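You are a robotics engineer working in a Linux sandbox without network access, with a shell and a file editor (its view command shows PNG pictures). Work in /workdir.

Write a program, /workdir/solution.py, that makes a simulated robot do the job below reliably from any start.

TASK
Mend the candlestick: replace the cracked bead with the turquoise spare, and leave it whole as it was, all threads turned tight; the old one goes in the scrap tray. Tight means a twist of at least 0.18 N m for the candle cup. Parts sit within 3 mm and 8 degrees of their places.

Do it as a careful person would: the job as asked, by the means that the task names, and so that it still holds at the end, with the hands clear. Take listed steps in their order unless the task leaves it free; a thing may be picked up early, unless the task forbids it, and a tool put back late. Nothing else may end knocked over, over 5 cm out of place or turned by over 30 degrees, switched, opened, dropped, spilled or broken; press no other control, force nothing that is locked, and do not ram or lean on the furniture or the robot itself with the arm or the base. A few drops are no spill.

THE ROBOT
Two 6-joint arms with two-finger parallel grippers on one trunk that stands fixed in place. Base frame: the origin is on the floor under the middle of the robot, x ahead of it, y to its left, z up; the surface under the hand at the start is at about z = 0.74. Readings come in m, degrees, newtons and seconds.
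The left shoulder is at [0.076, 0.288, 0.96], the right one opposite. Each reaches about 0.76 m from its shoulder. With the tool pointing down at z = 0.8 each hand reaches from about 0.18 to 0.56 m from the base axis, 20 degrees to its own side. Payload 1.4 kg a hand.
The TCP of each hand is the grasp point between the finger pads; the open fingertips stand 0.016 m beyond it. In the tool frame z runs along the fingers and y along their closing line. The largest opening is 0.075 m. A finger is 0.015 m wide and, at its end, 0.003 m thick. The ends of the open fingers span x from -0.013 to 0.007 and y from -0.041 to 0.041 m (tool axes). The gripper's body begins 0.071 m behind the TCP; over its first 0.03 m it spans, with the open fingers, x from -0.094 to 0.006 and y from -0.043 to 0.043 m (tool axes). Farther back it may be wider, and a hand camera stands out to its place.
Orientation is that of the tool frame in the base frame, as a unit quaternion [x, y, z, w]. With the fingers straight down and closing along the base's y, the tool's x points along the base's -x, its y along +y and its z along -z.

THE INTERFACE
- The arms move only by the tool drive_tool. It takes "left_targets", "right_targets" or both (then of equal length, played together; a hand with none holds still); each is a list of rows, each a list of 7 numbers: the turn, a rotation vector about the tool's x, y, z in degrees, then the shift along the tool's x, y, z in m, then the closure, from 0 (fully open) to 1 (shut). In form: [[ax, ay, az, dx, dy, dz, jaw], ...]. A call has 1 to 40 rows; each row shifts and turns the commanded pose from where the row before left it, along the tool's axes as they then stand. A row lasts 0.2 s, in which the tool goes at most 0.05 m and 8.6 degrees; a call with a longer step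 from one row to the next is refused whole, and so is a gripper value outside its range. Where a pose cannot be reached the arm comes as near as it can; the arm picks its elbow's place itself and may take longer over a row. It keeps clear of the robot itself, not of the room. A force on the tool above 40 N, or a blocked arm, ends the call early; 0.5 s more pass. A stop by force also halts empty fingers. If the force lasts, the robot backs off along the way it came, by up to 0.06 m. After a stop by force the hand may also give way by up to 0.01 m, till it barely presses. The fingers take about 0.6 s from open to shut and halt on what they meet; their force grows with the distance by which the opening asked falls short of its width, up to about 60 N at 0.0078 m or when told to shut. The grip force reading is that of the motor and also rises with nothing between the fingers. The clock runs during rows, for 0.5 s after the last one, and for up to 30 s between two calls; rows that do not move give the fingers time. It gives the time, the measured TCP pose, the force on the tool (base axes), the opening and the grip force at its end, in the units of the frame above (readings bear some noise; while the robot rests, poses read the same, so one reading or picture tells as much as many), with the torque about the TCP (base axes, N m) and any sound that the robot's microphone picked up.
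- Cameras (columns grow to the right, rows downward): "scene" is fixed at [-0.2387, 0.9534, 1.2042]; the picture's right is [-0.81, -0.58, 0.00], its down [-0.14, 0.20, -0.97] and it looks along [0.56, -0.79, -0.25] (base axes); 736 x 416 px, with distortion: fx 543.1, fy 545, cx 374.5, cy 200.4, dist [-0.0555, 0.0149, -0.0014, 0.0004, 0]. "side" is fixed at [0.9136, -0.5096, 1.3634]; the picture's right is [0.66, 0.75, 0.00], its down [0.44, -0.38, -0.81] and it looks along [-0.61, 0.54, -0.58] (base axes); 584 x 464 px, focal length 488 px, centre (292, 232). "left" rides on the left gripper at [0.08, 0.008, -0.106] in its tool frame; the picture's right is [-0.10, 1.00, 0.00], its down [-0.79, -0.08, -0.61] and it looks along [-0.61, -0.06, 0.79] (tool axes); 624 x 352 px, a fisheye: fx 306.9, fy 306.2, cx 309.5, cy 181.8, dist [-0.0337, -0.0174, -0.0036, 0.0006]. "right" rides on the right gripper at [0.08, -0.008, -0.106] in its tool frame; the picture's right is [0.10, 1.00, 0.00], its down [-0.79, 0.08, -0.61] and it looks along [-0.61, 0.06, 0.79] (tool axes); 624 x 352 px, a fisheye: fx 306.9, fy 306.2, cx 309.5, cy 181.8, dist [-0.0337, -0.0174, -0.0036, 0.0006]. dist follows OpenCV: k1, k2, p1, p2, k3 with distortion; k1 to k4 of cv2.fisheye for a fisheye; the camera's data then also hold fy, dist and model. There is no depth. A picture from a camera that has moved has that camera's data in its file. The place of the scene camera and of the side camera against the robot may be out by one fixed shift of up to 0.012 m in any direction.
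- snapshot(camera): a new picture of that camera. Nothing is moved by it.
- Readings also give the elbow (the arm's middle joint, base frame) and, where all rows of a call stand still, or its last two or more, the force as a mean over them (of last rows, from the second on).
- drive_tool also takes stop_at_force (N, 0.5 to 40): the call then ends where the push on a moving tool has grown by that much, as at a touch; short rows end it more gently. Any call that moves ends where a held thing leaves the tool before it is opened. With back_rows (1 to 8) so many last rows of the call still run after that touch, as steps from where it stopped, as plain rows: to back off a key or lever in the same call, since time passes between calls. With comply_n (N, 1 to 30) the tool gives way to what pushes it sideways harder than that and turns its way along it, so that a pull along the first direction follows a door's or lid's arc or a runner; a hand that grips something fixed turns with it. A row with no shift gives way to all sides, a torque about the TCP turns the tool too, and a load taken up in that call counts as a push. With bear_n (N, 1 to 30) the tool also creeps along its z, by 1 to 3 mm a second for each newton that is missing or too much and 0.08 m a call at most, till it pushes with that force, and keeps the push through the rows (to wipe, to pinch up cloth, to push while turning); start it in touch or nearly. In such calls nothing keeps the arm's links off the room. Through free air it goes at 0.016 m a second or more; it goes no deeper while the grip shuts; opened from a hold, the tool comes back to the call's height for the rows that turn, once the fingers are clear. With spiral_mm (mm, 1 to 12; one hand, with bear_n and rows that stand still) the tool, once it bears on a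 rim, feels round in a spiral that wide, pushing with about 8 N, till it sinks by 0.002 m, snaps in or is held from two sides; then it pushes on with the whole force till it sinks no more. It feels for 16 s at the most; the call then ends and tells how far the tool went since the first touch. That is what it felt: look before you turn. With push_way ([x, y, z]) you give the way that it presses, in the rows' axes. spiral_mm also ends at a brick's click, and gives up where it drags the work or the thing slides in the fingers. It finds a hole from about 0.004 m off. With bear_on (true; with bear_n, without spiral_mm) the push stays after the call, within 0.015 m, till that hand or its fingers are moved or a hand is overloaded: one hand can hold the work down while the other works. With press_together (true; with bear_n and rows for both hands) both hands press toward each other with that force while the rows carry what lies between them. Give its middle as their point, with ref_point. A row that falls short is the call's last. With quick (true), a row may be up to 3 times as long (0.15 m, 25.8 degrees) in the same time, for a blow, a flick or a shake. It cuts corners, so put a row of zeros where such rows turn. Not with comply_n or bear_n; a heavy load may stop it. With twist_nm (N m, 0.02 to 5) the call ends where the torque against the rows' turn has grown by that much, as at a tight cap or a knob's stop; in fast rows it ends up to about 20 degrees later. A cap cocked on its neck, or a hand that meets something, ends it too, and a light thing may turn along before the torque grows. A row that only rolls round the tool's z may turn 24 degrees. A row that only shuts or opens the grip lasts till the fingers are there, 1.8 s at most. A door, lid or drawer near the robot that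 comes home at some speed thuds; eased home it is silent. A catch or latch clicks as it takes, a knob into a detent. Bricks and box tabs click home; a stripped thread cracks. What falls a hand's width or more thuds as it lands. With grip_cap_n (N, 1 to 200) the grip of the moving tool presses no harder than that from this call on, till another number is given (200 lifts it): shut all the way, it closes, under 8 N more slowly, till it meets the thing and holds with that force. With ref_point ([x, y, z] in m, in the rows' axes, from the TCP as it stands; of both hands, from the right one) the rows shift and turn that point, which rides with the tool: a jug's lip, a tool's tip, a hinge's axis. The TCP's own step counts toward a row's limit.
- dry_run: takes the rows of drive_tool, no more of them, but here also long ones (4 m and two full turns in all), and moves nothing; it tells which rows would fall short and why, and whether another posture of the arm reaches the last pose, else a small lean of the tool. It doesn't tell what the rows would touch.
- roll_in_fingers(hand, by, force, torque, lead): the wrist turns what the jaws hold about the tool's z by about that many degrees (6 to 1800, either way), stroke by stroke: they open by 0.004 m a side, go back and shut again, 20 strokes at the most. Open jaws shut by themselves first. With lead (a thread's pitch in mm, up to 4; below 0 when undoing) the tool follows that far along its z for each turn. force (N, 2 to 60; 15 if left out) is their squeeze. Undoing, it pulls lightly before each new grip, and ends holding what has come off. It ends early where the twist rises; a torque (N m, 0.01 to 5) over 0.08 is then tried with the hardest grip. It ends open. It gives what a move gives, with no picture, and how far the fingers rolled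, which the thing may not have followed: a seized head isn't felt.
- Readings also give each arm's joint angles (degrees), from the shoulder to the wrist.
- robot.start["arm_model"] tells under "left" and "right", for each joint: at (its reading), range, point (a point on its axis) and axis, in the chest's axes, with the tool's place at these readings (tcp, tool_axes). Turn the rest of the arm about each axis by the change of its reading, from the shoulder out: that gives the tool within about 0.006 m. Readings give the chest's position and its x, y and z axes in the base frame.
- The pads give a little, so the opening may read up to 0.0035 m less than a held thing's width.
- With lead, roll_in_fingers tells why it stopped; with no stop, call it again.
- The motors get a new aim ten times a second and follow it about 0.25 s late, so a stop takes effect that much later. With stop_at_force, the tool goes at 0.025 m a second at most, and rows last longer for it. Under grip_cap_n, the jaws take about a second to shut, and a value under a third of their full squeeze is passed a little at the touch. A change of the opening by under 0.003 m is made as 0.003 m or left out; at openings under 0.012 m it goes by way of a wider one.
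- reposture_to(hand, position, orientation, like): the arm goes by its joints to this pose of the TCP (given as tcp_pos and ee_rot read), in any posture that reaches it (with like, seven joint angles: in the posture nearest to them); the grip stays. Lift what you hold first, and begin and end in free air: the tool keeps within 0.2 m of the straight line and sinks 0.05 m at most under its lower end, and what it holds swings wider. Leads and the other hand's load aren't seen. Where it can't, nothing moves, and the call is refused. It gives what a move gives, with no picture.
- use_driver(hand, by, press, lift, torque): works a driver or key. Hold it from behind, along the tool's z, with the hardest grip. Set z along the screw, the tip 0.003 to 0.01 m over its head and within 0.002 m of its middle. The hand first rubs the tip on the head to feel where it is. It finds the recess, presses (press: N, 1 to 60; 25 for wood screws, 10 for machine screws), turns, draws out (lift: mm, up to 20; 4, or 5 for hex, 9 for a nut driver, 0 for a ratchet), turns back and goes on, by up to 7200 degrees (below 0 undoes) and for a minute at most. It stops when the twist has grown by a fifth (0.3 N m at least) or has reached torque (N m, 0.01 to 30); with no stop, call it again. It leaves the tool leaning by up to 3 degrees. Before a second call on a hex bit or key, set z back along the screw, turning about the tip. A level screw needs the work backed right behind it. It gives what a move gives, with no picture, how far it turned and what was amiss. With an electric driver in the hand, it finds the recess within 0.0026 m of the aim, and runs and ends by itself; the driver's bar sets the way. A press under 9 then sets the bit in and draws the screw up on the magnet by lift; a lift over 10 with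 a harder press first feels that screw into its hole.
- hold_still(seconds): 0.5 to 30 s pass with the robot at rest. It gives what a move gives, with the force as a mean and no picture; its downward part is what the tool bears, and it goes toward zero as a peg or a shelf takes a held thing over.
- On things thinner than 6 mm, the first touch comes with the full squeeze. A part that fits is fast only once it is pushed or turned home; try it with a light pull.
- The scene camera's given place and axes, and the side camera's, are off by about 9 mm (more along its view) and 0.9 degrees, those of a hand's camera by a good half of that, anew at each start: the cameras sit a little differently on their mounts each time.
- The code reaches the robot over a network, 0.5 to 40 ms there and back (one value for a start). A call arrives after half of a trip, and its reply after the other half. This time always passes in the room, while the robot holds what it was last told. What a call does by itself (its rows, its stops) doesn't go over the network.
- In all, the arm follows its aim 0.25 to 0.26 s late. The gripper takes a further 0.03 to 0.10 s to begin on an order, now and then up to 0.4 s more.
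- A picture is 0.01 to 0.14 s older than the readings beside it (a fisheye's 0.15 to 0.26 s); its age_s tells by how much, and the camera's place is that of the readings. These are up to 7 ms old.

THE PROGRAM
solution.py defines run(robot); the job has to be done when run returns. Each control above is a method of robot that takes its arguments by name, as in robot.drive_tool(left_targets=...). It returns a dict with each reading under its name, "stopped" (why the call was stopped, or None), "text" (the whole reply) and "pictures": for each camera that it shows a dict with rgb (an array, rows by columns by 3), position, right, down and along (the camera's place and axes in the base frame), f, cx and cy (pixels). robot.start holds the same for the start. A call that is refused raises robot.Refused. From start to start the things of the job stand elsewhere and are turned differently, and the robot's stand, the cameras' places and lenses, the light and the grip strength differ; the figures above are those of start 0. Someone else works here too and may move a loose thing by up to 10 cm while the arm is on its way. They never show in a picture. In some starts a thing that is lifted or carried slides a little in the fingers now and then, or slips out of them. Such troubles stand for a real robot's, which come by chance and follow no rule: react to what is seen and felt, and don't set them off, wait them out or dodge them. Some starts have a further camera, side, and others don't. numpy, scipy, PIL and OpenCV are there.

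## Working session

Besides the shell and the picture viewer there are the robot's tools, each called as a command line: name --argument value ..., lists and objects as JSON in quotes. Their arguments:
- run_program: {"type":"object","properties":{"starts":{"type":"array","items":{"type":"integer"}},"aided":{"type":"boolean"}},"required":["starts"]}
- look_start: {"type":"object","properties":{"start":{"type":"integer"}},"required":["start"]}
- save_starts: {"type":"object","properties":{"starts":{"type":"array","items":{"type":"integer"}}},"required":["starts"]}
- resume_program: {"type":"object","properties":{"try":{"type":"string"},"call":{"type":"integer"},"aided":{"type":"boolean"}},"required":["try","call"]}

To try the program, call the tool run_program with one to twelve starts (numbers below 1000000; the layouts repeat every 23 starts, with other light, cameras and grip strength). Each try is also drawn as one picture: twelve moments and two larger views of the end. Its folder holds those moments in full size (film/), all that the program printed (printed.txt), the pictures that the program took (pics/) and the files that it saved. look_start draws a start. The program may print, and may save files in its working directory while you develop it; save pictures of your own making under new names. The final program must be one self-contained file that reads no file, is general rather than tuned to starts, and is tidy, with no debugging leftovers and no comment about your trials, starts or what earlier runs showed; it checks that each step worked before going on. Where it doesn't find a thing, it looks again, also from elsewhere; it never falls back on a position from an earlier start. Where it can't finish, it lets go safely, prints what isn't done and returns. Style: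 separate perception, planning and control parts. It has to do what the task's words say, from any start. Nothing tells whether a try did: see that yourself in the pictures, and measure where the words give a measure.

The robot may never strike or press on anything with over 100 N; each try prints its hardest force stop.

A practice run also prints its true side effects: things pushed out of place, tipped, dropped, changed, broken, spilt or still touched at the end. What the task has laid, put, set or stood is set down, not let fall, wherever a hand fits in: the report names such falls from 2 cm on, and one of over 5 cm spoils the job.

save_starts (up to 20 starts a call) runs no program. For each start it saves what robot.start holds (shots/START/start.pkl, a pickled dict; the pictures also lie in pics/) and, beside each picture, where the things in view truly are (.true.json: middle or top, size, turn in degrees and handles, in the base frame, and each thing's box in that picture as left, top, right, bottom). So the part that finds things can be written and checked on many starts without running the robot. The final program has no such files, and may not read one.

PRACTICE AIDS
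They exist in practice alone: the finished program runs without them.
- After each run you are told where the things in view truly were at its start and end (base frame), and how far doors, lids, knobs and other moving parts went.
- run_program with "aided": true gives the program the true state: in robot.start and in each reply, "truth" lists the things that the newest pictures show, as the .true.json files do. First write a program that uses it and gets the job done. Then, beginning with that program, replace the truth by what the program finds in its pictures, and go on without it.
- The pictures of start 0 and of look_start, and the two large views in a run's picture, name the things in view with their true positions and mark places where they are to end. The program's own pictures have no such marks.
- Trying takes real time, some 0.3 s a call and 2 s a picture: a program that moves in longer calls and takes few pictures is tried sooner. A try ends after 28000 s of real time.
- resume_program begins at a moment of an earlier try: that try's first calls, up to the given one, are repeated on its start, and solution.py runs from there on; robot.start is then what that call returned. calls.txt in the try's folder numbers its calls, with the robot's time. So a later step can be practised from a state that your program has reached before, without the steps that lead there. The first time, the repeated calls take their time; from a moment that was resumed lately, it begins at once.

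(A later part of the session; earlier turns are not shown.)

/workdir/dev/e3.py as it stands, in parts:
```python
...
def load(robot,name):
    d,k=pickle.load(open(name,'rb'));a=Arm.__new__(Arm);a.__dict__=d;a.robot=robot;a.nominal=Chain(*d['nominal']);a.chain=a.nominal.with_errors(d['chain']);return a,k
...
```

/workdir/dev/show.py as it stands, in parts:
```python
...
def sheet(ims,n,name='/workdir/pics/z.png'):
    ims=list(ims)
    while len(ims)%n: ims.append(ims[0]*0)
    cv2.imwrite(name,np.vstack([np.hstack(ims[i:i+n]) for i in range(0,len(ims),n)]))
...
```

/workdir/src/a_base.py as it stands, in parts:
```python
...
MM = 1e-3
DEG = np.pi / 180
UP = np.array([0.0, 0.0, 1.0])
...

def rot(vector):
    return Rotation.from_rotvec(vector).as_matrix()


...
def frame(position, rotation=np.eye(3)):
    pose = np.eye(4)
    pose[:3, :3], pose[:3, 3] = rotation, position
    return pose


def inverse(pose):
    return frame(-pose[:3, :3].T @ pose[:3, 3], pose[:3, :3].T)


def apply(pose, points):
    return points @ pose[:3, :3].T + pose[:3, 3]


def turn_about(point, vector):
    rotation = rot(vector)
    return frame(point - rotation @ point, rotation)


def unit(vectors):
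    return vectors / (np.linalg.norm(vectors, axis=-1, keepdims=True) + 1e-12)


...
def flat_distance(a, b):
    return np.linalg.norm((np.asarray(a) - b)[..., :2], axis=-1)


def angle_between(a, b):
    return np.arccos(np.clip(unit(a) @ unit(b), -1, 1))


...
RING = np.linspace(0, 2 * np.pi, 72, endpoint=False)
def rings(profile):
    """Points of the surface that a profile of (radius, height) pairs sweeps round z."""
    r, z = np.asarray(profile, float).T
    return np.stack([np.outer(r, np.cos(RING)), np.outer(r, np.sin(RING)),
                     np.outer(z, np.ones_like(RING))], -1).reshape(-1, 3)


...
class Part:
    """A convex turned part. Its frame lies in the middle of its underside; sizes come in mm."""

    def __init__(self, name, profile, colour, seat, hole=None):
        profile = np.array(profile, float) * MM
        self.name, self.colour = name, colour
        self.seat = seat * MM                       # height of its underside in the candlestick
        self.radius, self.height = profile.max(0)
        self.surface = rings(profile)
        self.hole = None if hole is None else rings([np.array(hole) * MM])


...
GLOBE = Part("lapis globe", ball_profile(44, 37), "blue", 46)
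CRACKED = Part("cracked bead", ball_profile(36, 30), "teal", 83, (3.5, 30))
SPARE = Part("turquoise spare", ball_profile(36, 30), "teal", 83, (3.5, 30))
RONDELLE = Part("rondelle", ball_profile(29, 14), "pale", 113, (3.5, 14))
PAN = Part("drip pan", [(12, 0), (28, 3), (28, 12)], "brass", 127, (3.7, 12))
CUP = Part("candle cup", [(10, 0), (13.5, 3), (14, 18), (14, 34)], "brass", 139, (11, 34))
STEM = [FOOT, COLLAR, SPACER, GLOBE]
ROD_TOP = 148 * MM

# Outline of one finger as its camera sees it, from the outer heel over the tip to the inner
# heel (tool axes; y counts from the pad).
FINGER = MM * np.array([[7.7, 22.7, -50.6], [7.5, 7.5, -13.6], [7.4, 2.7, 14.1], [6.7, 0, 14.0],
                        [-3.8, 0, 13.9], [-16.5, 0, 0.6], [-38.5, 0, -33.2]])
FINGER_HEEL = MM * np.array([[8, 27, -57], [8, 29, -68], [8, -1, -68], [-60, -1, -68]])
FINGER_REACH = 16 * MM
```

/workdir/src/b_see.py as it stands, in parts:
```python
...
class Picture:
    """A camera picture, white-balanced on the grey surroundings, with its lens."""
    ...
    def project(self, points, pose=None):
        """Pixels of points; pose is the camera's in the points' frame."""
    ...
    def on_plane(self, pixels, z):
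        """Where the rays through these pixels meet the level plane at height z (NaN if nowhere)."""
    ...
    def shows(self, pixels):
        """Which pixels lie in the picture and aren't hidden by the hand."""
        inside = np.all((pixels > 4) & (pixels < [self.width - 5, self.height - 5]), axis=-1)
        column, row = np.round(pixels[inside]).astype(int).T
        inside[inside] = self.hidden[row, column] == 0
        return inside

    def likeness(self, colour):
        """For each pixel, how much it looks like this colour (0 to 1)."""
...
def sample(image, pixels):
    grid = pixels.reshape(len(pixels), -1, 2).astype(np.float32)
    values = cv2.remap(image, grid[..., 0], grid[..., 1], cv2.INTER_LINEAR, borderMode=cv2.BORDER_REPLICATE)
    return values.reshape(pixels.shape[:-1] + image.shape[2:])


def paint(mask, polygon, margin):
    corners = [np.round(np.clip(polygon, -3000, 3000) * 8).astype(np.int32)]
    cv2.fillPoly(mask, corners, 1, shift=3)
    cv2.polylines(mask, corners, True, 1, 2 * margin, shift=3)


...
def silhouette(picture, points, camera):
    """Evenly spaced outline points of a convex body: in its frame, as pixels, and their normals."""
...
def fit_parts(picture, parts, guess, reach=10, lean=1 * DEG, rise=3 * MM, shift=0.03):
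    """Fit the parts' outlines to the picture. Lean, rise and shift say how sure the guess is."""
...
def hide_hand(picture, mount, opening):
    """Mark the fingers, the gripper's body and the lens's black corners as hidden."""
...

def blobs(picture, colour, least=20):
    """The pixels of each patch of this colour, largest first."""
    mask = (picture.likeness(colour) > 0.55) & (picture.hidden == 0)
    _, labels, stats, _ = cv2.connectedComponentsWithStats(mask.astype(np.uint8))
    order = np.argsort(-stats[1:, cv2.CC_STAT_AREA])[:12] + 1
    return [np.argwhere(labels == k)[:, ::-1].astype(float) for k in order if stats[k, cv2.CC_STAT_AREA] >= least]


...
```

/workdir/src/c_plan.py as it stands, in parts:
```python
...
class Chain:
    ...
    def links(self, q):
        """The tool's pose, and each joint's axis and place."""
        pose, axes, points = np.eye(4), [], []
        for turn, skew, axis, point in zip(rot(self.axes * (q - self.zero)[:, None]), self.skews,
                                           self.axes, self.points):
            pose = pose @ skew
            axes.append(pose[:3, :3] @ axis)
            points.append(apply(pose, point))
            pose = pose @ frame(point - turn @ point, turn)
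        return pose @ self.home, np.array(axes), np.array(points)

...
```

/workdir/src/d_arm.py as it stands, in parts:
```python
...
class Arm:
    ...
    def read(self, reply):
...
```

View /workdir/pics/z.png

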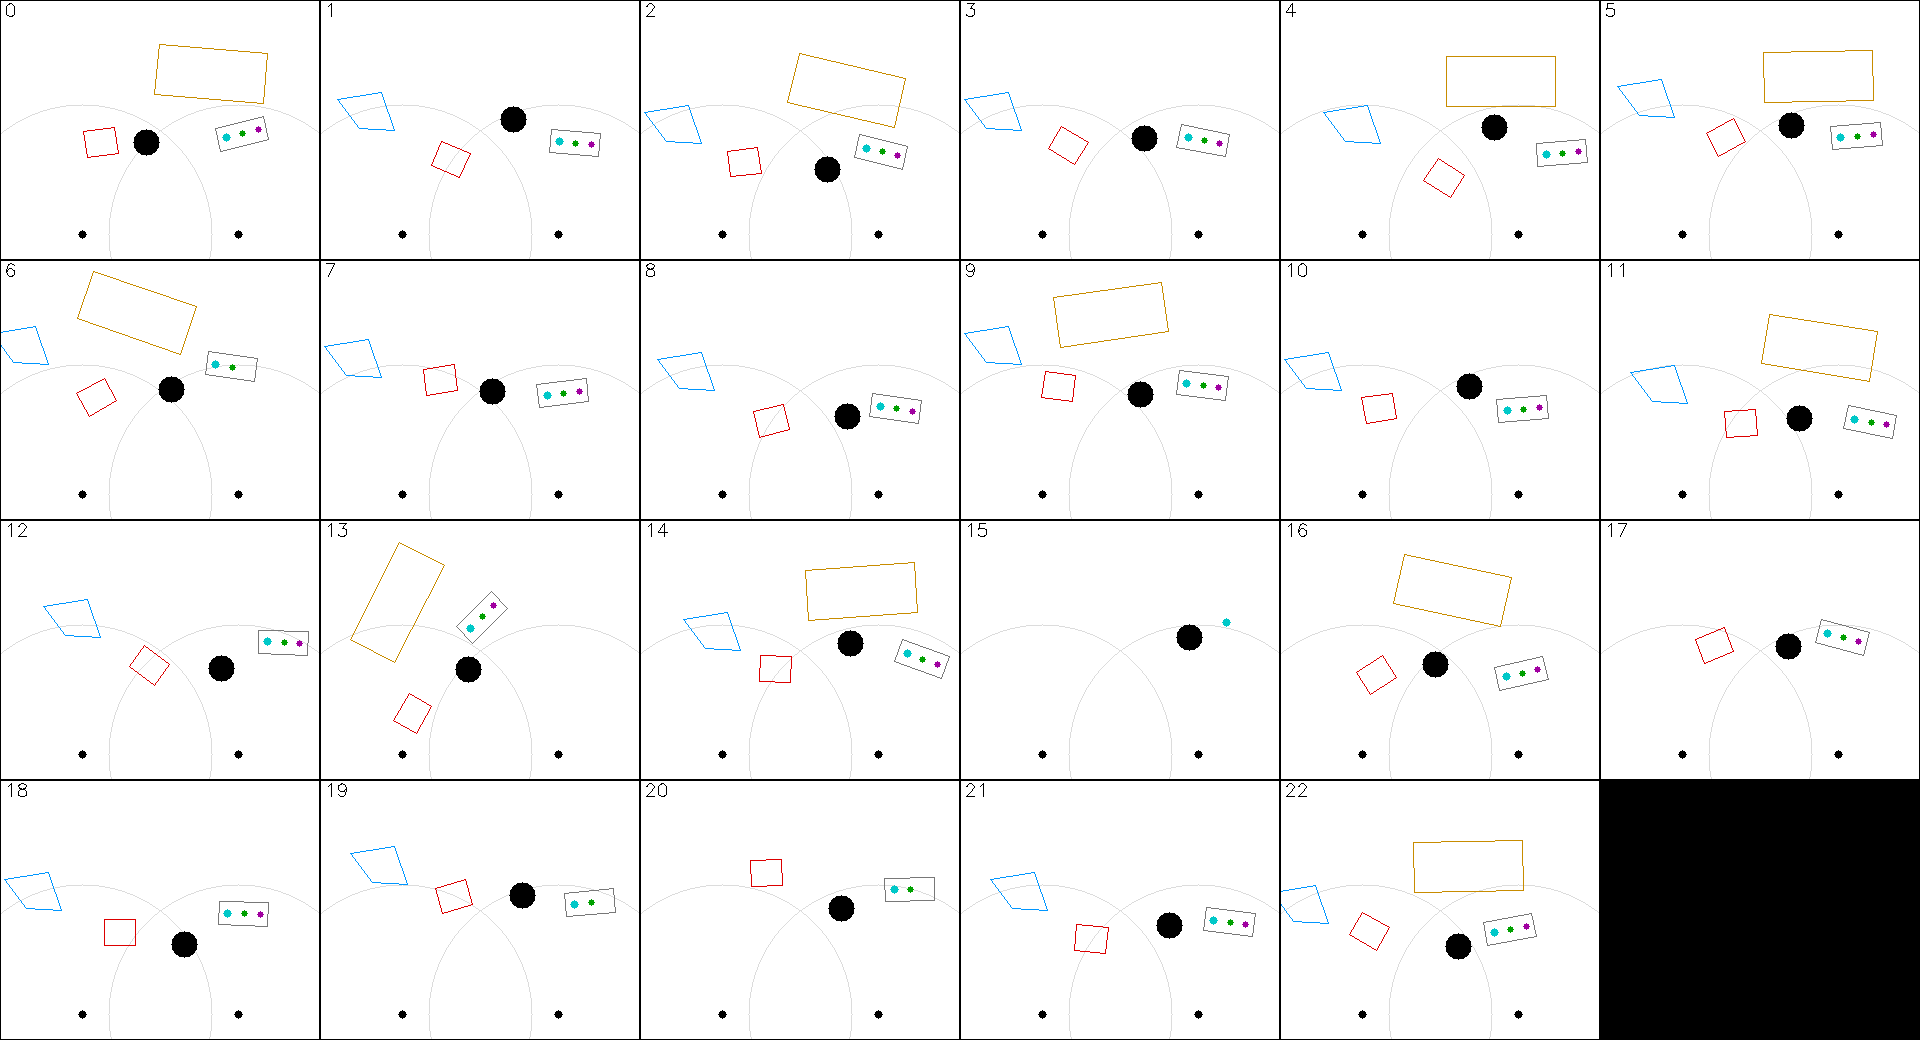

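View /workdir/start0/pics/000_scene.png

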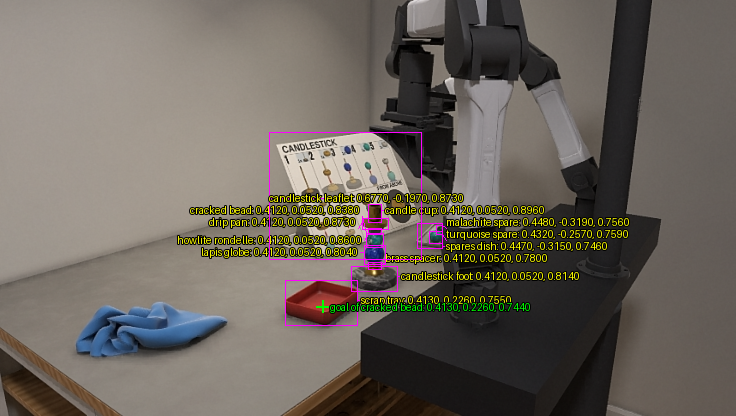

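View /workdir/start0/pics/000_side.png

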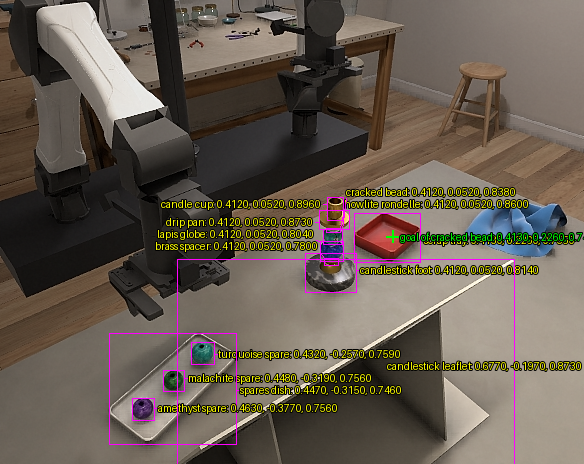

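```bash
cd /workdir && ls runs | tr '\n' ' '; echo; cat dev/e2.py | head -60; echo ------; cat dev/t1.py | head -40; python3 - <<'E'
import pickle,numpy as np
for s in (0,1,2,3,13,15,24):
    d=pickle.load(open(f'shots/{s}/start.pkl','rb'))
    print(s,d['left_tcp_pos'],d['right_tcp_pos'],d['left_joint angles'],d['right_joint angles'],list(d['pictures']))
print(d['arm_model']['right'])
E
```

```text
003_start3 004_start10 004_start44 004_start8 005_start10 005_start8 006_start10 007_start10 008_start10 009_start10 010_start10 011_start10 012_start10 013_start10 014_start10 015_start10 016_start10 017_start10 018_start10 019_start10 020_start10 021_start10 022_start10 
def run(robot):
    np.set_printoptions(precision=2,suppress=True,linewidth=200)
    st=robot.start;h='right';K=Kin(st,h);log=[];fr=[];rng=np.random.default_rng(1)
    tr={t['name']:t for t in st['truth'] if 'centre' in t}
    foot=np.array(tr['candlestick foot']['centre']);tq=np.array(tr['turquoise spare']['centre'])
    S={'q':K.ik(pose(st,h),joints(st,h))[0],'jaw':0.}
    def send(qs):
        rows=[];A=K.fk(S['q'])
        for q in qs:
            G=K.fk(q);rows+=rows_to(A,G,S['jaw'],n=1);A=G
        for i in range(0,len(rows),40): r=robot.drive_tool(right_targets=rows[i:i+40])
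        S['q']=qs[-1]
        if 'reach' in r['text'] or r['stopped']: print('!!',r['stopped'],[l for l in r['text'].split('\n') if 'reach' in l])
        return r
    def meas(r): return K.ik(pose(r,h),joints(r,h))[0]
    def go(G):
        q,e=K.ik(G,S['q'])
        if e>1e-4 or (q<K.rng[:,0]+.03).any() or (q>K.rng[:,1]-.03).any(): return None
        n=int(np.ceil(np.abs(q-S['q']).max()/.06))+1
        return send([S['q']+(q-S['q'])*k/n for k in range(1,n+1)]+[q,q])
    def pic(r,tag):
        log.append(dict(tag=tag,r={k:v for k,v in r.items() if k!='pictures'},p=robot.snapshot(camera=h),qc=S['q'],jaw=S['jaw']))
    az=lambda p:np.degrees(np.arctan2(p[1]+.3,p[0]-.06))
    a=az(foot);u=np.array([np.cos(np.radians(a)),np.sin(np.radians(a)),0])
    go(T_(ori(0,20),[.3,-.3,.99]))
    r=go(T_(ori(-30,0),[.27,-.42,.90]))
    for j in (0,.25,.5,.75,1):
        S['jaw']=j;r=send([S['q']]*5);pic(r,'finger')
    S['jaw']=0;go(T_(ori(0,20),[.3,-.3,.99]))
    r=go(T_(ori(a,18),[foot[0],foot[1],.96]));q0=S['q'].copy()
    for k in range(110):
        qm=meas(r);du=np.radians(rng.uniform(-1.8,1.8,6))
        du=np.where(np.abs(qm-q0)>.03,-np.abs(du)*np.sign(qm-q0),du)
        if k<60: r=send([qm,qm+du,qm+du]);kind='step'
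        else: r=send([qm,qm+du,qm]);kind='pulse'
        fr.append(dict(kind=kind,q=qm,du=du,q1=meas(r),F=r[h+'_contact_force'],M=r[h+'_wrist_torque']))
    for rep in range(2):
        r=robot.reposture_to(hand=h,position=list(K.fk(q0)[:3,3]),orientation=list(Ro.from_matrix(K.fk(q0)[:3,:3]).as_quat()));S['q']=q0.copy()
        print('repost',r['time_s'],np.degrees(meas(r)-q0));r=send([q0]*2);print(r['time_s'],np.degrees(meas(r)-q0))
    P=[]
    for dy in (0,40,80,100,-40,-80):
        for tl,back,z in ((8,.0,.95),(18,.03,.95),(5,.04,.98)): P.append((a+dy,tl,foot[:2]-u[:2]*back,z))
    P+=[(a,tl,foot[:2]-u[:2]*b,z) for tl,b,z in((15,.08,.99),(25,.12,.97),(10,.12,.95),(20,.1,.9),(5,.1,.88),(30,.1,.85),(10,.1,.81),(20,.1,.95))]
    m=(foot+tq)[:2]/2
    P+=[(az(m)+dy,tl,m-[b,.0],z) for dy,tl,b,z in((0,15,.05,.97),(30,15,.1,.95),(30,10,.1,.85),(50,20,.1,.82),(20,5,.1,.82))]
    P+=[(az(tq)+dy,tl,tq[:2]-[b,.02],z) for dy,tl,b,z in((0,10,.05,.85),(40,10,.03,.84),(50,25,.03,.82),(20,15,.0,.9),(40,20,.05,.97))]
    for yaw,tl,xy,z in P:
        r=go(T_(ori(yaw,tl),[xy[0],xy[1],z]))
        if r: pic(r,f'{yaw-a:.0f},{tl},{z}')
    print(len(log),'pics')
    pickle.dump(dict(start=st,log=log,fr=fr),open('log.pkl','wb'))
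------
from dev.show import *
S=src();globals().update({k:v for k,v in S.items() if k[0]!='_'});np.set_printoptions(precision=2,suppress=True,linewidth=200)
L=pickle.load(open('runs/009_start10/log.pkl','rb'));k=pickle.load(open('runs/009_start10/a.pkl','rb'))[1]
ims=[]
for part,spot,h in zip([CUP,PAN,RONDELLE,CRACKED],k['spots'],[.023,.019,.018,.019]):
    for e in L:
        t,n=e['tag'].split(' ',1)
        if n!=part.name or t not in('lifted2','down','open','up','high'): continue
        p=pic(S,e);g=frame(spot) if t in('open','up','high') else frame(e['tool'][:3,3]-UP*h)
        f=fit_parts(p,[part],g,10,3*DEG,5*MM)
        print(e['tag'],round(f.score,2),(f.pose[:3,3]-g[:3,3])*1e3,np.degrees(f.pose[:2,2]))
        if t!='down': ims.append(over(S,e,p,[([part],f.pose)],66 if part is PAN else 55 ,4)[:440,:440] if part is not PAN else cv2.resize(over(S,e,p,[([part],f.pose)],66,4),(440,440)))
sheet(ims,4)
0 [0.2349, 0.1432, 1.0333] [0.3976, -0.2994, 0.8836] [35.9, 0.3, 0.0, 92.1, 87.5, 90.4, 35.8] [0.3, 26.8, 0.0, 93.4, 59.6, 90.4, -0.3] ['scene', 'right', 'left', 'side']
1 [0.3975, 0.2988, 0.8842] [0.2687, -0.1941, 1.034] [0.4, 26.6, 0.0, 93.5, 59.5, 90.4, -0.4] [22.5, 2.1, 0.0, 90.3, 88.3, 89.6, 22.4] ['scene', 'right', 'left', 'side']
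2 [0.3058, 0.298, 1.0332] [0.2609, -0.208, 1.0336] [0.2, 4.7, 0.0, 87.5, 87.5, 89.4, -0.4] [20.2, -1.5, 0.0, 93.8, 87.4, 89.4, 20.2] ['scene', 'right', 'left', 'side']
3 [0.3061, 0.2997, 1.0307] [0.247, -0.1253, 1.0328] [0.4, 4.7, 0.0, 88.1, 86.9, 90.4, -0.3] [36.8, 2.3, 0.0, 89.9, 84.9, 89.6, 36.8] ['scene', 'right', 'left', 'side']
13 [0.2724, 0.192, 1.0338] [0.399, -0.2967, 0.884] [22.6, 2.3, 0.0, 90.0, 87.5, 89.5, 22.4] [0.4, 26.6, 0.0, 93.5, 59.2, 89.5, -0.5] ['scene', 'right', 'left', 'side']
15 [0.3057, 0.3002, 1.0324] [0.2639, -0.2925, 1.0331] [0.3, 4.8, 0.0, 87.5, 87.6, 90.5, -0.4] [1.4, -4.4, 0.0, 96.7, 87.4, 89.5, 1.3] ['scene', 'right', 'left', 'side']
24 [0.3065, 0.2974, 1.0328] [0.2986, -0.2537, 1.0328] [0.4, 4.7, 0.0, 87.6, 87.3, 89.6, -0.4] [9.1, 4.9, 0.0, 87.6, 88.3, 89.7, 9.1] ['scene', 'right', 'left', 'side']
{'at': [9.1, 4.86, 0.0, 87.61, 88.34, 89.71, 9.13], 'range': [[-148.0, 173.0], [-88.0, 118.0], [0.0, 0.0], [2.0, 175.0], [-88.0, 88.0], [2.0, 178.0], [-118.0, 118.0]], 'point': [[0.06, -0.3, -0.0409], [0.0797, -0.2968, 0.0], [0.0797, -0.2968, 0.0], [0.1018, -0.2933, 0.2631], [0.3461, -0.2541, 0.3124], [0.3841, -0.2481, 0.2379], [0.3445, -0.2542, 0.2031]], 'axis': [[0.0, 0.0, 1.0], [-0.1582, 0.9874, 0.0], [0.0, 0.0, 0.0], [-0.1582, 0.9874, 0.0], [-0.1582, 0.9874, 0.0], [-0.9873, -0.1582, 0.014], [-0.0147, 0.0028, -0.9999]], 'slides': [False, False, False, False, False, False, False], 'tcp': [0.2986, -0.2538, 0.0728], 'tool_axes': [[-0.9999, 0.0004, 0.0147], [0.0005, 1.0, 0.0028], [-0.0147, 0.0028, -0.9999]]}
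```

```bash
cd /workdir && cat > dev/t1.py <<'E'
from dev.show import *
LOG=pickle.load(open('runs/009_start10/log.pkl','rb'))
print([e['tag'] for e in LOG])
sel=[e for e in LOG if ('rondelle' in e['tag'] or 'cracked' in e['tag']) and e['tag'].split()[0] in('over','up','high','down')]
ims=[]
for e in sel[:8]:
    im=e['pic']['rgb'][...,::-1].copy();cv2.putText(im,e['tag'],(3,340),0,.6,(0,255,255),1);ims.append(im)
sheet(ims,3)
E
python3 -m dev.t1
```

```text
['lifted candle cup', 'lifted2 candle cup', 'down candle cup', 'set candle cup', 'open candle cup', 'up candle cup', 'high candle cup', 'over drip pan', 'at drip pan', 'grip drip pan', 'lifted drip pan', 'lifted2 drip pan', 'down drip pan', 'set drip pan', 'open drip pan', 'up drip pan', 'high drip pan', 'over rondelle', 'at rondelle', 'grip rondelle', 'lifted rondelle', 'lifted2 rondelle', 'down rondelle', 'set rondelle', 'open rondelle', 'up rondelle', 'high rondelle', 'over cracked bead', 'at cracked bead', 'grip cracked bead', 'lifted cracked bead', 'lifted2 cracked bead', 'down cracked bead', 'set cracked bead', 'open cracked bead', 'up cracked bead', 'high cracked bead']
```

View /workdir/pics/z.png

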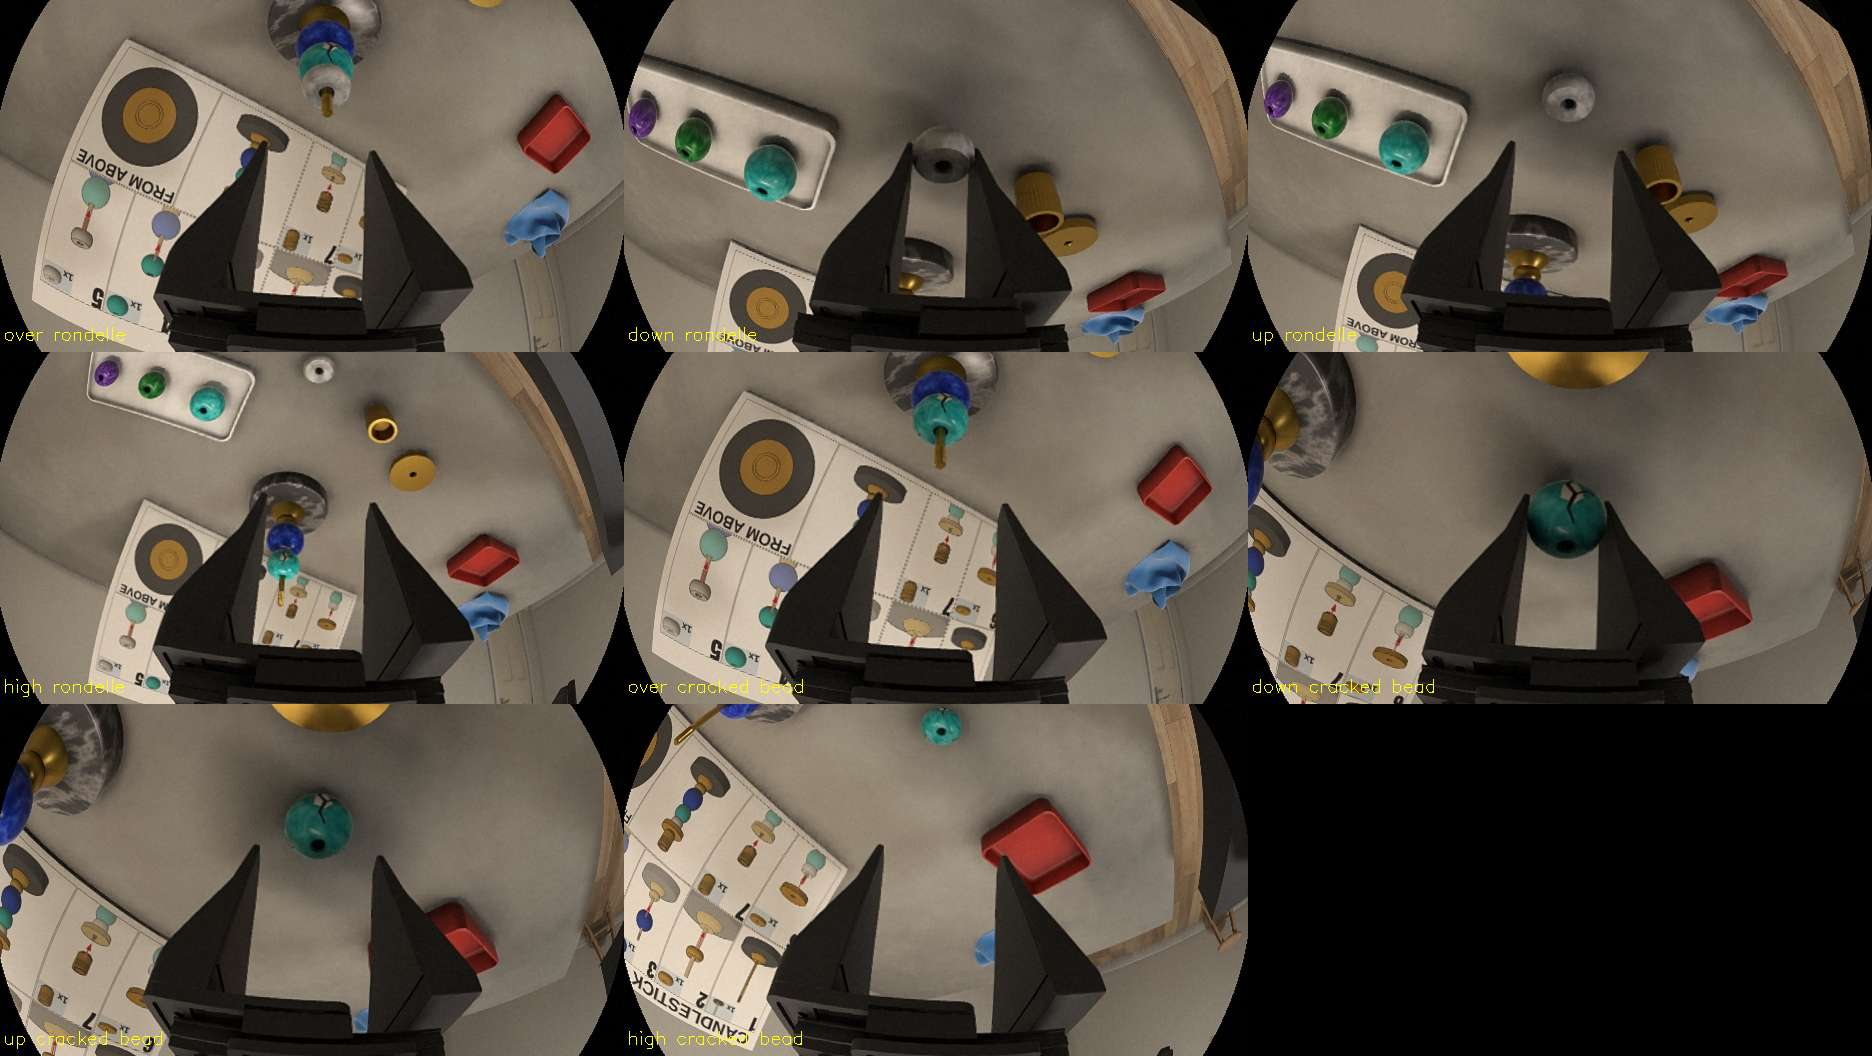

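```bash
cd /workdir && python3 - <<'E'
import re
s=open('src/a_base.py').read()
s=s.replace('''def rot(vector):
    return Rotation.from_rotvec(vector).as_matrix()
''','''def rot(vector):
    return cv2.Rodrigues(np.asarray(vector, float))[0]
''')
s=s.replace('''def __init__(self, name, profile, colour, seat, hole=None):''','''def __init__(self, name, profile, colour, seat, hole=None, waist=None):''')
s=s.replace('''        self.surface = rings(profile)
''','''        self.waist = self.height / 2 if waist is None else waist * MM   # where the fingers take it
        self.surface = rings(profile)
''')
s=s.replace('''"brass", 127, (3.7, 12))''','''"brass", 127, (3.7, 12), 7.5)''').replace('''"brass", 139, (11, 34))''','''"brass", 139, (11, 34), 20)''')
s=s.replace('''ROD_TOP = 148 * MM
''','''ROD_TOP = 148 * MM
TRAY_SIZE = np.array([0.12, 0.10, 0.03])
TRAY_FLOOR = 4 * MM     # height of the floors of the tray and of the spares dish


def with_rod(stack):
    """The stacked parts and the piece of the rod that stands out of them."""
    top = stack[-1].seat + stack[-1].height
    if top > ROD_TOP:
        return stack
    length = (ROD_TOP - top) / MM
    return stack + [Part("rod", [(3, 0), (3, length - 1), (2, length)], "brass", top / MM)]

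''')
open('src/a_base.py','w').write(s)
s=open('src/c_plan.py').read()
s=s.replace('''        for turn, skew, axis, point in zip(rot(self.axes * (q - self.zero)[:, None]), self.skews,
                                           self.axes, self.points):
            pose = pose @ skew
''','''        for angle, skew, axis, point in zip(q - self.zero, self.skews, self.axes, self.points):
            pose = pose @ skew
''').replace("pose = pose @ frame(point - turn @ point, turn)","pose = pose @ turn_about(point, axis * angle)")
open('src/c_plan.py','w').write(s)
s=open('src/b_see.py').read()
i=s.index('def blobs(')
s=s[:i]+'''def hide_parts(picture, parts, pose, margin=3):
    """Mark what these parts cover as hidden."""
    for part in parts:
        points = part.surface + UP * (part.seat - parts[0].seat)
        paint(picture.hidden, silhouette(picture, points, inverse(pose) @ picture.pose)[1], margin)


def blobs(mask, least):
    """The middle and radius (px) of each patch of the mask, largest first."""
    _, labels, stats, _ = cv2.connectedComponentsWithStats(mask.astype(np.uint8))
    order = np.argsort(-stats[1:, cv2.CC_STAT_AREA])[:40] + 1
    return [cv2.minEnclosingCircle(np.argwhere(labels == k)[:, ::-1].astype(np.float32))
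            for k in order if stats[k, cv2.CC_STAT_AREA] >= least]


def likely_places(picture, part, floor_z):
    """Places on the plane floor_z where a patch has the colour and about the size of this part."""
    if part.colour == "pale":       # it looks like the table, so go by its dark hole
        level = picture.colours.mean(2)
        mask = (level < 0.6 * cv2.medianBlur((level * 100).clip(0, 255).astype(np.uint8), 21) / 100)
        radius, height, least = 3.5 * MM, part.height, 4
    else:
        mask = picture.likeness(part.colour) > 0.55
        radius, height, least = part.radius, part.height / 2, 20
    places = []
    for middle, pixels in blobs(mask & (picture.hidden == 0), least):
        place = picture.on_plane(middle, floor_z + height)[0]
        if 0.55 < pixels / picture.focal[0] * np.linalg.norm(place - picture.pose[:3, 3]) / radius < 1.9:
            places.append(place - UP * height)
    return places


def find_candlestick(picture, parts, table_z, doubt):
    """The best fit of the stacked parts anywhere on the table; doubt is that of the camera's angles."""
    fits = []
    for place in likely_places(picture, GLOBE, table_z + GLOBE.seat)[:8]:
        guess = frame(place - UP * GLOBE.seat)
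        fit = fit_parts(picture, parts, guess, 16, doubt, 3 * MM + 0.3 * doubt)
        standing = abs(fit.pose[2, 3] - table_z) < 0.01 + 0.6 * doubt
        if standing and angle_between(fit.pose[:3, 2], UP) < 2 * DEG + 3 * doubt and fit.score > 0.4:
            fits.append(fit)
    return max(fits, key=lambda fit: fit.count, default=None)


def find_hole(picture, part, centre):
    """The axis through a bead's centre on which its dark hole shows best, and the hole's contrast."""
    toward = unit(picture.pose[:3, 3] - centre)
    right = unit(np.cross(picture.pose[:3, 1], toward))
    a, b = np.meshgrid(*[np.linspace(-1.15, 1.15, 59)] * 2)
    lean = np.hypot(a, b)[np.hypot(a, b) < 1.15, None]
    axes = np.cos(lean) * toward + np.sinc(lean / np.pi) * (
        np.c_[a.ravel(), b.ravel()][np.hypot(a, b).ravel() < 1.15] @ [right, np.cross(toward, right)])
    u = unit(np.cross(axes, np.cross(toward, right)))
    circle = np.cos(RING[::6, None]) * u[:, None] + np.sin(RING[::6, None]) * np.cross(axes, u)[:, None]
    level = np.log(picture.colours[..., 1] + 0.03)
    inside, around = (picture.project(centre + axes[:, None] * part.height / 2 + circle * r) for r in (2 * MM, 6 * MM))
    contrast = np.percentile(sample(level, around), 30, axis=1) - np.percentile(sample(level, inside), 70, axis=1)
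    contrast[~picture.shows(inside).all(1)] = 0
    return axes[np.argmax(contrast)], contrast.max()


CELL = 5 * MM
CELLS = np.stack(np.meshgrid(np.arange(0.1, 0.8, CELL), np.arange(-0.7, 0.7, CELL), 0, indexing="ij"), -1)[:, :, 0]


def from_above(picture, image, z):
    """An image's values at the table's cells raised to height z; NaN where the picture doesn't show them."""
    pixels = picture.project(CELLS + UP * z)
    return np.where(picture.shows(pixels), sample(image.astype(np.float32), pixels), np.nan)


def clutter(picture, table_z):
    """For each cell: 1 where something other than smooth grey table shows, 0 where not, NaN if unseen."""
    image = cv2.GaussianBlur(picture.colours, (0, 0), 1.3)
    level = image.mean(2)
    slope = np.hypot(*np.gradient(level)) / (level + 0.3)
    odd = (slope > 0.02) | (np.ptp(image, axis=2) > 0.2 * level + 0.03) | (level < 0.3) | (level > 1.5)
    return from_above(picture, cv2.dilate(odd.astype(np.uint8), np.ones((3, 3))), table_z)


def bare_radius(picture, table_z):
    """For each cell, the radius of the round patch of bare table that the picture shows about it."""
    bare = np.pad(clutter(picture, table_z) < 0.5, 1).astype(np.uint8)
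    return cv2.distanceTransform(bare, cv2.DIST_L2, 5)[1:-1, 1:-1] * CELL


def find_tray(picture, table_z):
    """The pose of the red scrap tray's underside, and the share of its outline that bears it out."""
    low, high = (from_above(picture, picture.likeness("red"), table_z + z) for z in (2 * MM, TRAY_SIZE[2] - 2 * MM))
    evidence = np.nan_to_num(2 * np.fmin(low, high) - 1).astype(np.float32)
    offsets = np.stack(np.meshgrid(*[np.arange(-20, 21) * CELL] * 2, indexing="ij"), -1)
    best = (0.0, None, None)
    for yaw in np.arange(0, 180, 6) * DEG:
        beyond = np.max(np.abs(offsets @ rot(UP * yaw)[:2, :2]) - TRAY_SIZE[:2] / 2, axis=-1)
        inner, outer = beyond < 0, (beyond > 0) & (beyond < 0.015)
        inside, outside = (cv2.filter2D(evidence, -1, (k / k.sum()).astype(np.float32)) for k in (inner, outer))
        score = np.where(inside > 0.3, 0.7 * inside - 0.3 * outside, 0)
        cell = np.unravel_index(np.argmax(score), score.shape)
        best = max(best, (float(score[cell]), cell, yaw), key=lambda entry: entry[0])
    score, cell, yaw = best
    return (frame(CELLS[cell] + UP * table_z, rot(UP * yaw)) if score > 0.35 else None), score
'''
open('src/b_see.py','w').write(s)
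E
cat > dev/t1.py <<'E'
from dev.show import *
from dev.lay import L
import time
S=src();globals().update({k:v for k,v in S.items() if k[0]!='_'});np.set_printoptions(precision=0,suppress=True,linewidth=200)
FULL=STEM+[CRACKED,RONDELLE,PAN,CUP]
for s in range(40):
    d=pickle.load(open(f'shots/{s}/start.pkl','rb'));T=L[s%23];o=[]
    for c,pd in d['pictures'].items():
        p=Picture(pd);hand=c in('left','right');doubt=4*DEG if hand else 1.5*DEG
        if hand:
            tool=frame(d[c+'_tcp_pos'],Rotation.from_quat(d[c+'_ee_rot']).as_matrix());hide_hand(p,inverse(tool)@p.pose,.075)
        f=find_candlestick(p,FULL,.74,doubt);t=c[:2]+':'
        if f: t+=f"K{flat_distance(apply(f.pose,f.pivot),T['candlestick foot']['centre'])*1e3:.0f}/{f.count:.0f}";hide_parts(p,FULL,f.pose)
        tr,sc=find_tray(p,.74)
        if tr is not None: t+=f" T{flat_distance(tr[:3,3],T['scrap tray']['centre'])*1e3 if 'scrap tray' in T else -1:.0f}/{sc:.1f}"
        for pl in likely_places(p,SPARE,.744):
            f=fit_parts(p,[SPARE],frame(pl),10,1*DEG,3*MM+.3*doubt)
            if f.score>.3: t+=f" S{flat_distance(f.pose[:3,3],T['turquoise spare']['centre'])*1e3:.0f}/{f.score:.1f}/{(f.pose[2,3]-.744)*1e3:.0f}"
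        o.append(t)
    print(s,' | '.join(o))
E
time python3 -m dev.t1
```

```text
0 sc:K5/125 T8/0.9 S13/0.5/-2 S1520/0.6/3 | ri:K15/115 S7/0.8/-2 | le:K15/171 T25/0.7 S22/0.9/-7 | si:K19/141 T31/0.7 S18/1.0/-2
1 sc:K26/153 S31/0.9/0 S1467/0.6/6 S1005/0.6/1 S470/0.3/3 | ri:K28/175 T38/0.7 S35/0.9/-6 | le:K9/106 T8/0.8 | si:K18/103 S19/0.8/-0 S528/0.5/-0
2 sc:K26/118 T27/0.9 S41/0.6/-1 S1270/0.5/5 S849/0.5/-5 | ri:K10/173 T10/0.9 S19/0.9/3 S269/0.3/6 | le:K7/147 T10/0.8 S25/0.6/-1 S907/0.7/10 S569/0.7/0 | si:K12/163 T15/0.9 S22/0.9/-0
3 sc:K11/153 T24/0.9 S65/0.3/3 S1880/0.4/8 S980/0.5/1 | ri:K43/186 T82/0.8 S494/0.4/5 | le:K37/155 T9/0.8 S52/0.6/-0 S948/0.6/11 S571/0.7/3 | si:K12/165 T14/0.9 S10/0.9/-1 S312/0.3/2
4 sc:K13/152 S14/0.9/-3 S1214/0.6/5 S843/0.7/-0 S395/0.4/4 | ri:K4/177 T3/0.9 S3/1.0/0 S337/0.3/5 | le:K22/117 T22/0.8 S55/0.6/-5 | si:K1/116 T2/0.8 S3/0.6/-0 S474/0.4/0 S296/0.3/1
5 sc:K15/176 T16/0.9 S28/0.8/0 | ri:K5/137 T33/0.8 | le:K7/121 T9/0.7 S19/0.7/-3 | si:K10/81 S14/0.9/-1 S512/0.4/-0 S393/0.3/-1
6 sc:K12/140 T25/0.9 S68/0.6/-1 S1991/0.4/11 S947/0.6/5 | ri:K3/181 T34/0.9 S13/0.9/4 | le:K15/158 T20/0.7 | si:K26/122 T20/0.9 S37/1.0/-1 S166/0.5/-0
7 sc:K4/166 T13/0.9 S22/0.7/-3 S368/0.3/1 | ri:K15/182 S13/0.8/-1 | le:K13/163 T10/0.5 S21/0.7/-2 | si:K8/183 T23/0.6 S10/0.9/-0 S766/0.5/0 S627/0.4/-1
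8 sc:K5/142 T5/0.9 S8/0.6/-5 S1646/0.4/8 S830/0.5/3 | ri:K16/174 T25/0.9 S18/0.9/0 | le:K10/118 T13/0.9 S925/0.6/10 | si:K10/121 T13/0.9 S12/0.8/-1 S283/0.4/1
9 sc:K8/133 T7/0.9 S8/1.0/-3 S1473/0.7/6 S857/0.5/-1 | ri:K15/122 T36/1.0 S17/0.9/1 | le:K11/150 T10/0.9 S14/0.5/-0 | si:K12/125 T11/0.9 S9/1.0/-0
10 sc:K17/175 T50/0.8 S26/0.8/-3 S1112/0.6/3 S779/0.7/-0 S555/0.4/-1 S379/0.3/3 | ri:K12/180 T36/0.9 S15/1.0/2 S407/0.4/5 | le:K19/130 T16/0.9 S53/0.7/-3 S981/0.6/7 S632/0.7/-1 | si:K7/123 T8/0.9 S7/1.0/-1 S480/0.5/2
11 sc:K7/155 T8/0.9 S8/0.7/-2 S1389/0.7/6 S872/0.6/-0 | ri:K9/171 T20/1.0 S8/1.0/-4 S305/0.4/4 | le:K26/134 T30/0.8 S33/0.4/1 S909/0.6/7 | si:K23/83 S25/0.7/-0 S465/0.4/-0
12 sc:K14/179 T59/0.9 S27/1.0/0 S1059/0.6/4 S553/0.3/-0 S757/0.7/-0 S355/0.4/3 | ri:K13/201 T21/0.7 S240/0.3/3 | le:K22/81 T38/0.8 S105/0.5/2 | si:K4/135 T9/0.9 S12/0.8/-1
13 sc:K17/169 T26/0.6 S31/0.7/-2 | ri:K2/98 S19/0.9/10 S605/0.5/3 | le:K21/160 T9/0.4 | si:K7/179
14 sc:K7/170 T4/0.9 S10/0.9/-2 S1189/0.6/3 S555/0.3/-0 S810/0.7/1 | ri:K17/194 T32/1.0 S16/1.0/-3 S298/0.3/4 | le:K11/120 T15/0.8 S31/0.5/-2 | si:K15/115 S16/0.9/-1 S486/0.5/-1
15 sc:K11/202 T-1/0.9 S4/0.9/1 S1970/0.5/13 S1253/0.6/3 S530/0.5/3 | ri:K7/179 T-1/0.5 S10/0.9/-1 | le:K21/108 | si:K19/91 S509/0.4/3
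16 sc:K10/142 T9/0.8 S27/0.7/-4 S1515/0.6/8 S915/0.6/1 | ri:K5/145 S4/0.9/-6 | le:K14/109 T12/0.8 S24/0.9/-3 | si:K17/121 T19/0.7 S15/0.8/-1 S590/0.4/-0 S514/0.4/-0
17 sc:K68/76 T70/0.7 S108/0.5/-2 S1315/0.4/5 S820/0.5/-1 | ri:K27/146 | le:K2/137 T5/0.6 S24/0.5/-1 | si:K10/133 T11/0.7 S13/1.0/-1 S556/0.4/0 S453/0.4/-0
18 sc:K10/159 T17/1.0 S46/0.7/-4 | ri:K20/174 T49/1.0 S24/0.9/9 S350/0.4/5 | le:K31/154 T26/0.8 S43/0.8/1 S1256/0.6/10 S770/0.7/2 | si:K8/192 T8/0.9 S4/0.9/-2 S633/0.5/-0 S494/0.4/-0 S374/0.3/0
19 sc:K26/181 T1/0.9 S15/1.0/3 S1711/0.4/9 S695/0.4/4 S1088/0.6/3 | ri:K33/166 T44/0.4 S38/0.9/-9 | le:K9/120 S10/0.6/-2 S1056/0.6/8 S685/0.8/-2 | si:K11/139 T10/0.8 S8/0.9/-1 S489/0.5/-0 S382/0.3/-1
20 sc:K10/148 T13/1.0 S38/0.7/-4 | ri:K34/189 | le:K4/130 T18/0.4 | si:K2/139 T4/0.9 S4/1.0/-1 S538/0.5/-0 S442/0.4/-0 S286/0.3/1
21 sc:K11/130 T21/0.9 S27/0.6/-1 S780/0.5/-1 | ri:K10/168 T16/0.9 S15/0.9/-4 | le:K46/126 T40/0.7 S72/0.6/-2 S672/0.5/4 | si:K17/144 S12/1.0/-1 S530/0.4/-0 S433/0.4/-1
22 sc:K14/95 T17/0.9 S16/1.0/-0 | ri:K3/173 T12/0.8 S4/0.9/-4 S271/0.3/4 | le:K17/155 T12/0.9 S1283/0.6/12 S768/0.6/4 | si:K19/146 T25/0.8 S17/0.8/-0
23 sc:K12/150 T40/0.9 S116/0.6/-3 | ri:K12/121 S5/0.9/-2 | le:K12/133 T18/0.9 S20/0.8/-5 S871/0.6/5 | si:K4/169 T8/0.9 S10/0.9/-1
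24 sc:K15/115 T14/0.9 S19/0.6/-1 | ri:K21/123 T20/0.8 S28/1.0/-5 | le:K14/119 T15/0.8 S27/0.6/1 S1246/0.7/11 S772/0.7/3 | si:K9/167 S8/0.9/-1 S603/0.5/0 S391/0.3/-0 S500/0.3/-0
25 sc:K63/62 T55/0.8 S70/0.4/-1 | ri:K18/166 T28/0.9 S291/0.3/5 S28/0.7/2 | le: T3/0.6 | si:K0/166 S4/0.9/-1 S472/0.3/1
26 sc:K3/145 T16/0.9 S35/0.7/-0 S837/0.7/1 | ri:K37/163 T99/0.6 S30/0.6/-5 | le:K32/157 T5/0.8 S48/0.6/0 S950/0.6/10 S569/0.6/4 | si:K5/153 S6/0.9/-1 S438/0.4/-0 S362/0.3/0
27 sc:K11/123 S7/0.7/-1 S1444/0.7/5 S934/0.7/-0 | ri:K2/178 T5/0.8 S3/0.9/-3 S329/0.3/4 | le:K19/119 T7/0.8 S41/0.7/-0 S1146/0.7/11 | si:K10/112 T9/0.7 S451/0.4/-0 S363/0.3/-0
28 sc:K21/159 T32/0.9 S37/0.8/-1 | ri:K19/178 T16/0.8 S24/0.8/-2 | le:K2/126 T8/0.7 S3/0.7/-3 S1033/0.6/6 | si:K12/154 S14/1.0/-1 S556/0.5/0 S425/0.4/-1
29 sc:K18/73 T19/0.8 S940/0.8/1 | ri:K5/184 T34/0.9 S13/1.0/5 | le:K2/159 T7/0.8 S38/1.0/-2 | si:K11/115 T14/0.8 S14/0.7/-0
30 sc:K31/171 T45/0.9 S58/0.7/-2 S1442/0.6/8 S352/0.3/2 S858/0.7/1 | ri:K17/168 T54/0.5 | le:K17/157 T6/0.5 S25/0.8/-2 | si:K17/181 S17/0.9/0 S753/0.5/0 S617/0.4/-1
31 sc:K15/143 T26/0.9 S35/0.7/-2 S674/0.5/1 S434/0.5/-0 | ri:K9/189 T20/0.9 S10/0.9/4 | le:K12/134 T13/0.8 S845/0.6/9 | si:K13/111 T10/0.8 S11/1.0/-1 S408/0.4/-0
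32 sc:K16/145 T16/0.9 S35/1.0/-1 | ri:K6/270 S6/0.9/-4 | le:K8/106 T5/0.6 | si:K12/137 S16/0.9/-1 S512/0.5/-0 S423/0.3/-1
33 sc:K8/135 T5/0.9 S51/0.7/-2 S2569/0.6/5 S1370/0.5/4 | ri:K5/180 T24/0.9 S7/0.9/3 S394/0.4/5 | le:K18/134 T14/0.8 S53/0.7/-5 S989/0.7/6 S629/0.7/1 | si:K20/202 T27/0.9 S20/0.9/-1 S728/0.5/1 S441/0.3/-0 S588/0.4/-1
34 sc:K11/112 T8/0.8 S10/0.4/-3 | ri:K13/191 T25/1.0 S12/1.0/-8 S291/0.3/5 | le:K17/136 T19/0.9 S21/0.6/-1 S891/0.6/8 S570/0.6/-2 | si:K11/166 S11/0.9/-2 S745/0.6/0 S581/0.4/-0 S337/0.3/1
35 sc:K22/120 T15/0.9 S1433/0.6/4 S914/0.5/-1 | ri:K13/196 T28/0.8 S20/0.7/1 S235/0.4/4 | le:K16/95 T31/0.8 S94/0.5/3 | si:K8/116 T6/0.7 S12/0.9/-1
36 sc:K19/156 T22/0.6 S51/0.7/-3 | ri:K9/100 S34/1.0/10 S638/0.6/2 | le:K26/179 | si:K12/152
37 sc:K16/164 S10/0.9/-3 S1204/0.7/4 S824/0.7/0 S370/0.4/2 S581/0.3/-1 | ri:K15/108 T28/1.0 S11/1.0/-1 S307/0.3/5 | le:K11/125 T18/0.8 S61/0.5/0 | si:K11/103 T9/0.9 S13/0.5/-1 S440/0.4/0 S353/0.3/-0 S307/0.3/-0
38 sc:K4/194 T-1/0.7 S17/0.8/-3 S1772/0.5/9 S751/0.3/-2 S1121/0.6/3 S469/0.4/3 | ri:K5/178 T-1/0.5 | le:K13/104 | si:K16/152 T-1/0.8 S19/1.0/-1 S541/0.4/-0 S434/0.4/-1
39 sc:K25/130 T37/0.8 S41/0.7/-4 S1731/0.7/6 S1025/0.7/-0 | ri:K6/139 S2/0.9/4 | le:K13/127 T6/0.8 S26/1.0/-1 | si:K9/98 T9/0.8 S11/0.7/-2 S643/0.5/-0
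real	1m20.917s
user	1m19.700s
sys	0m0.510s
```

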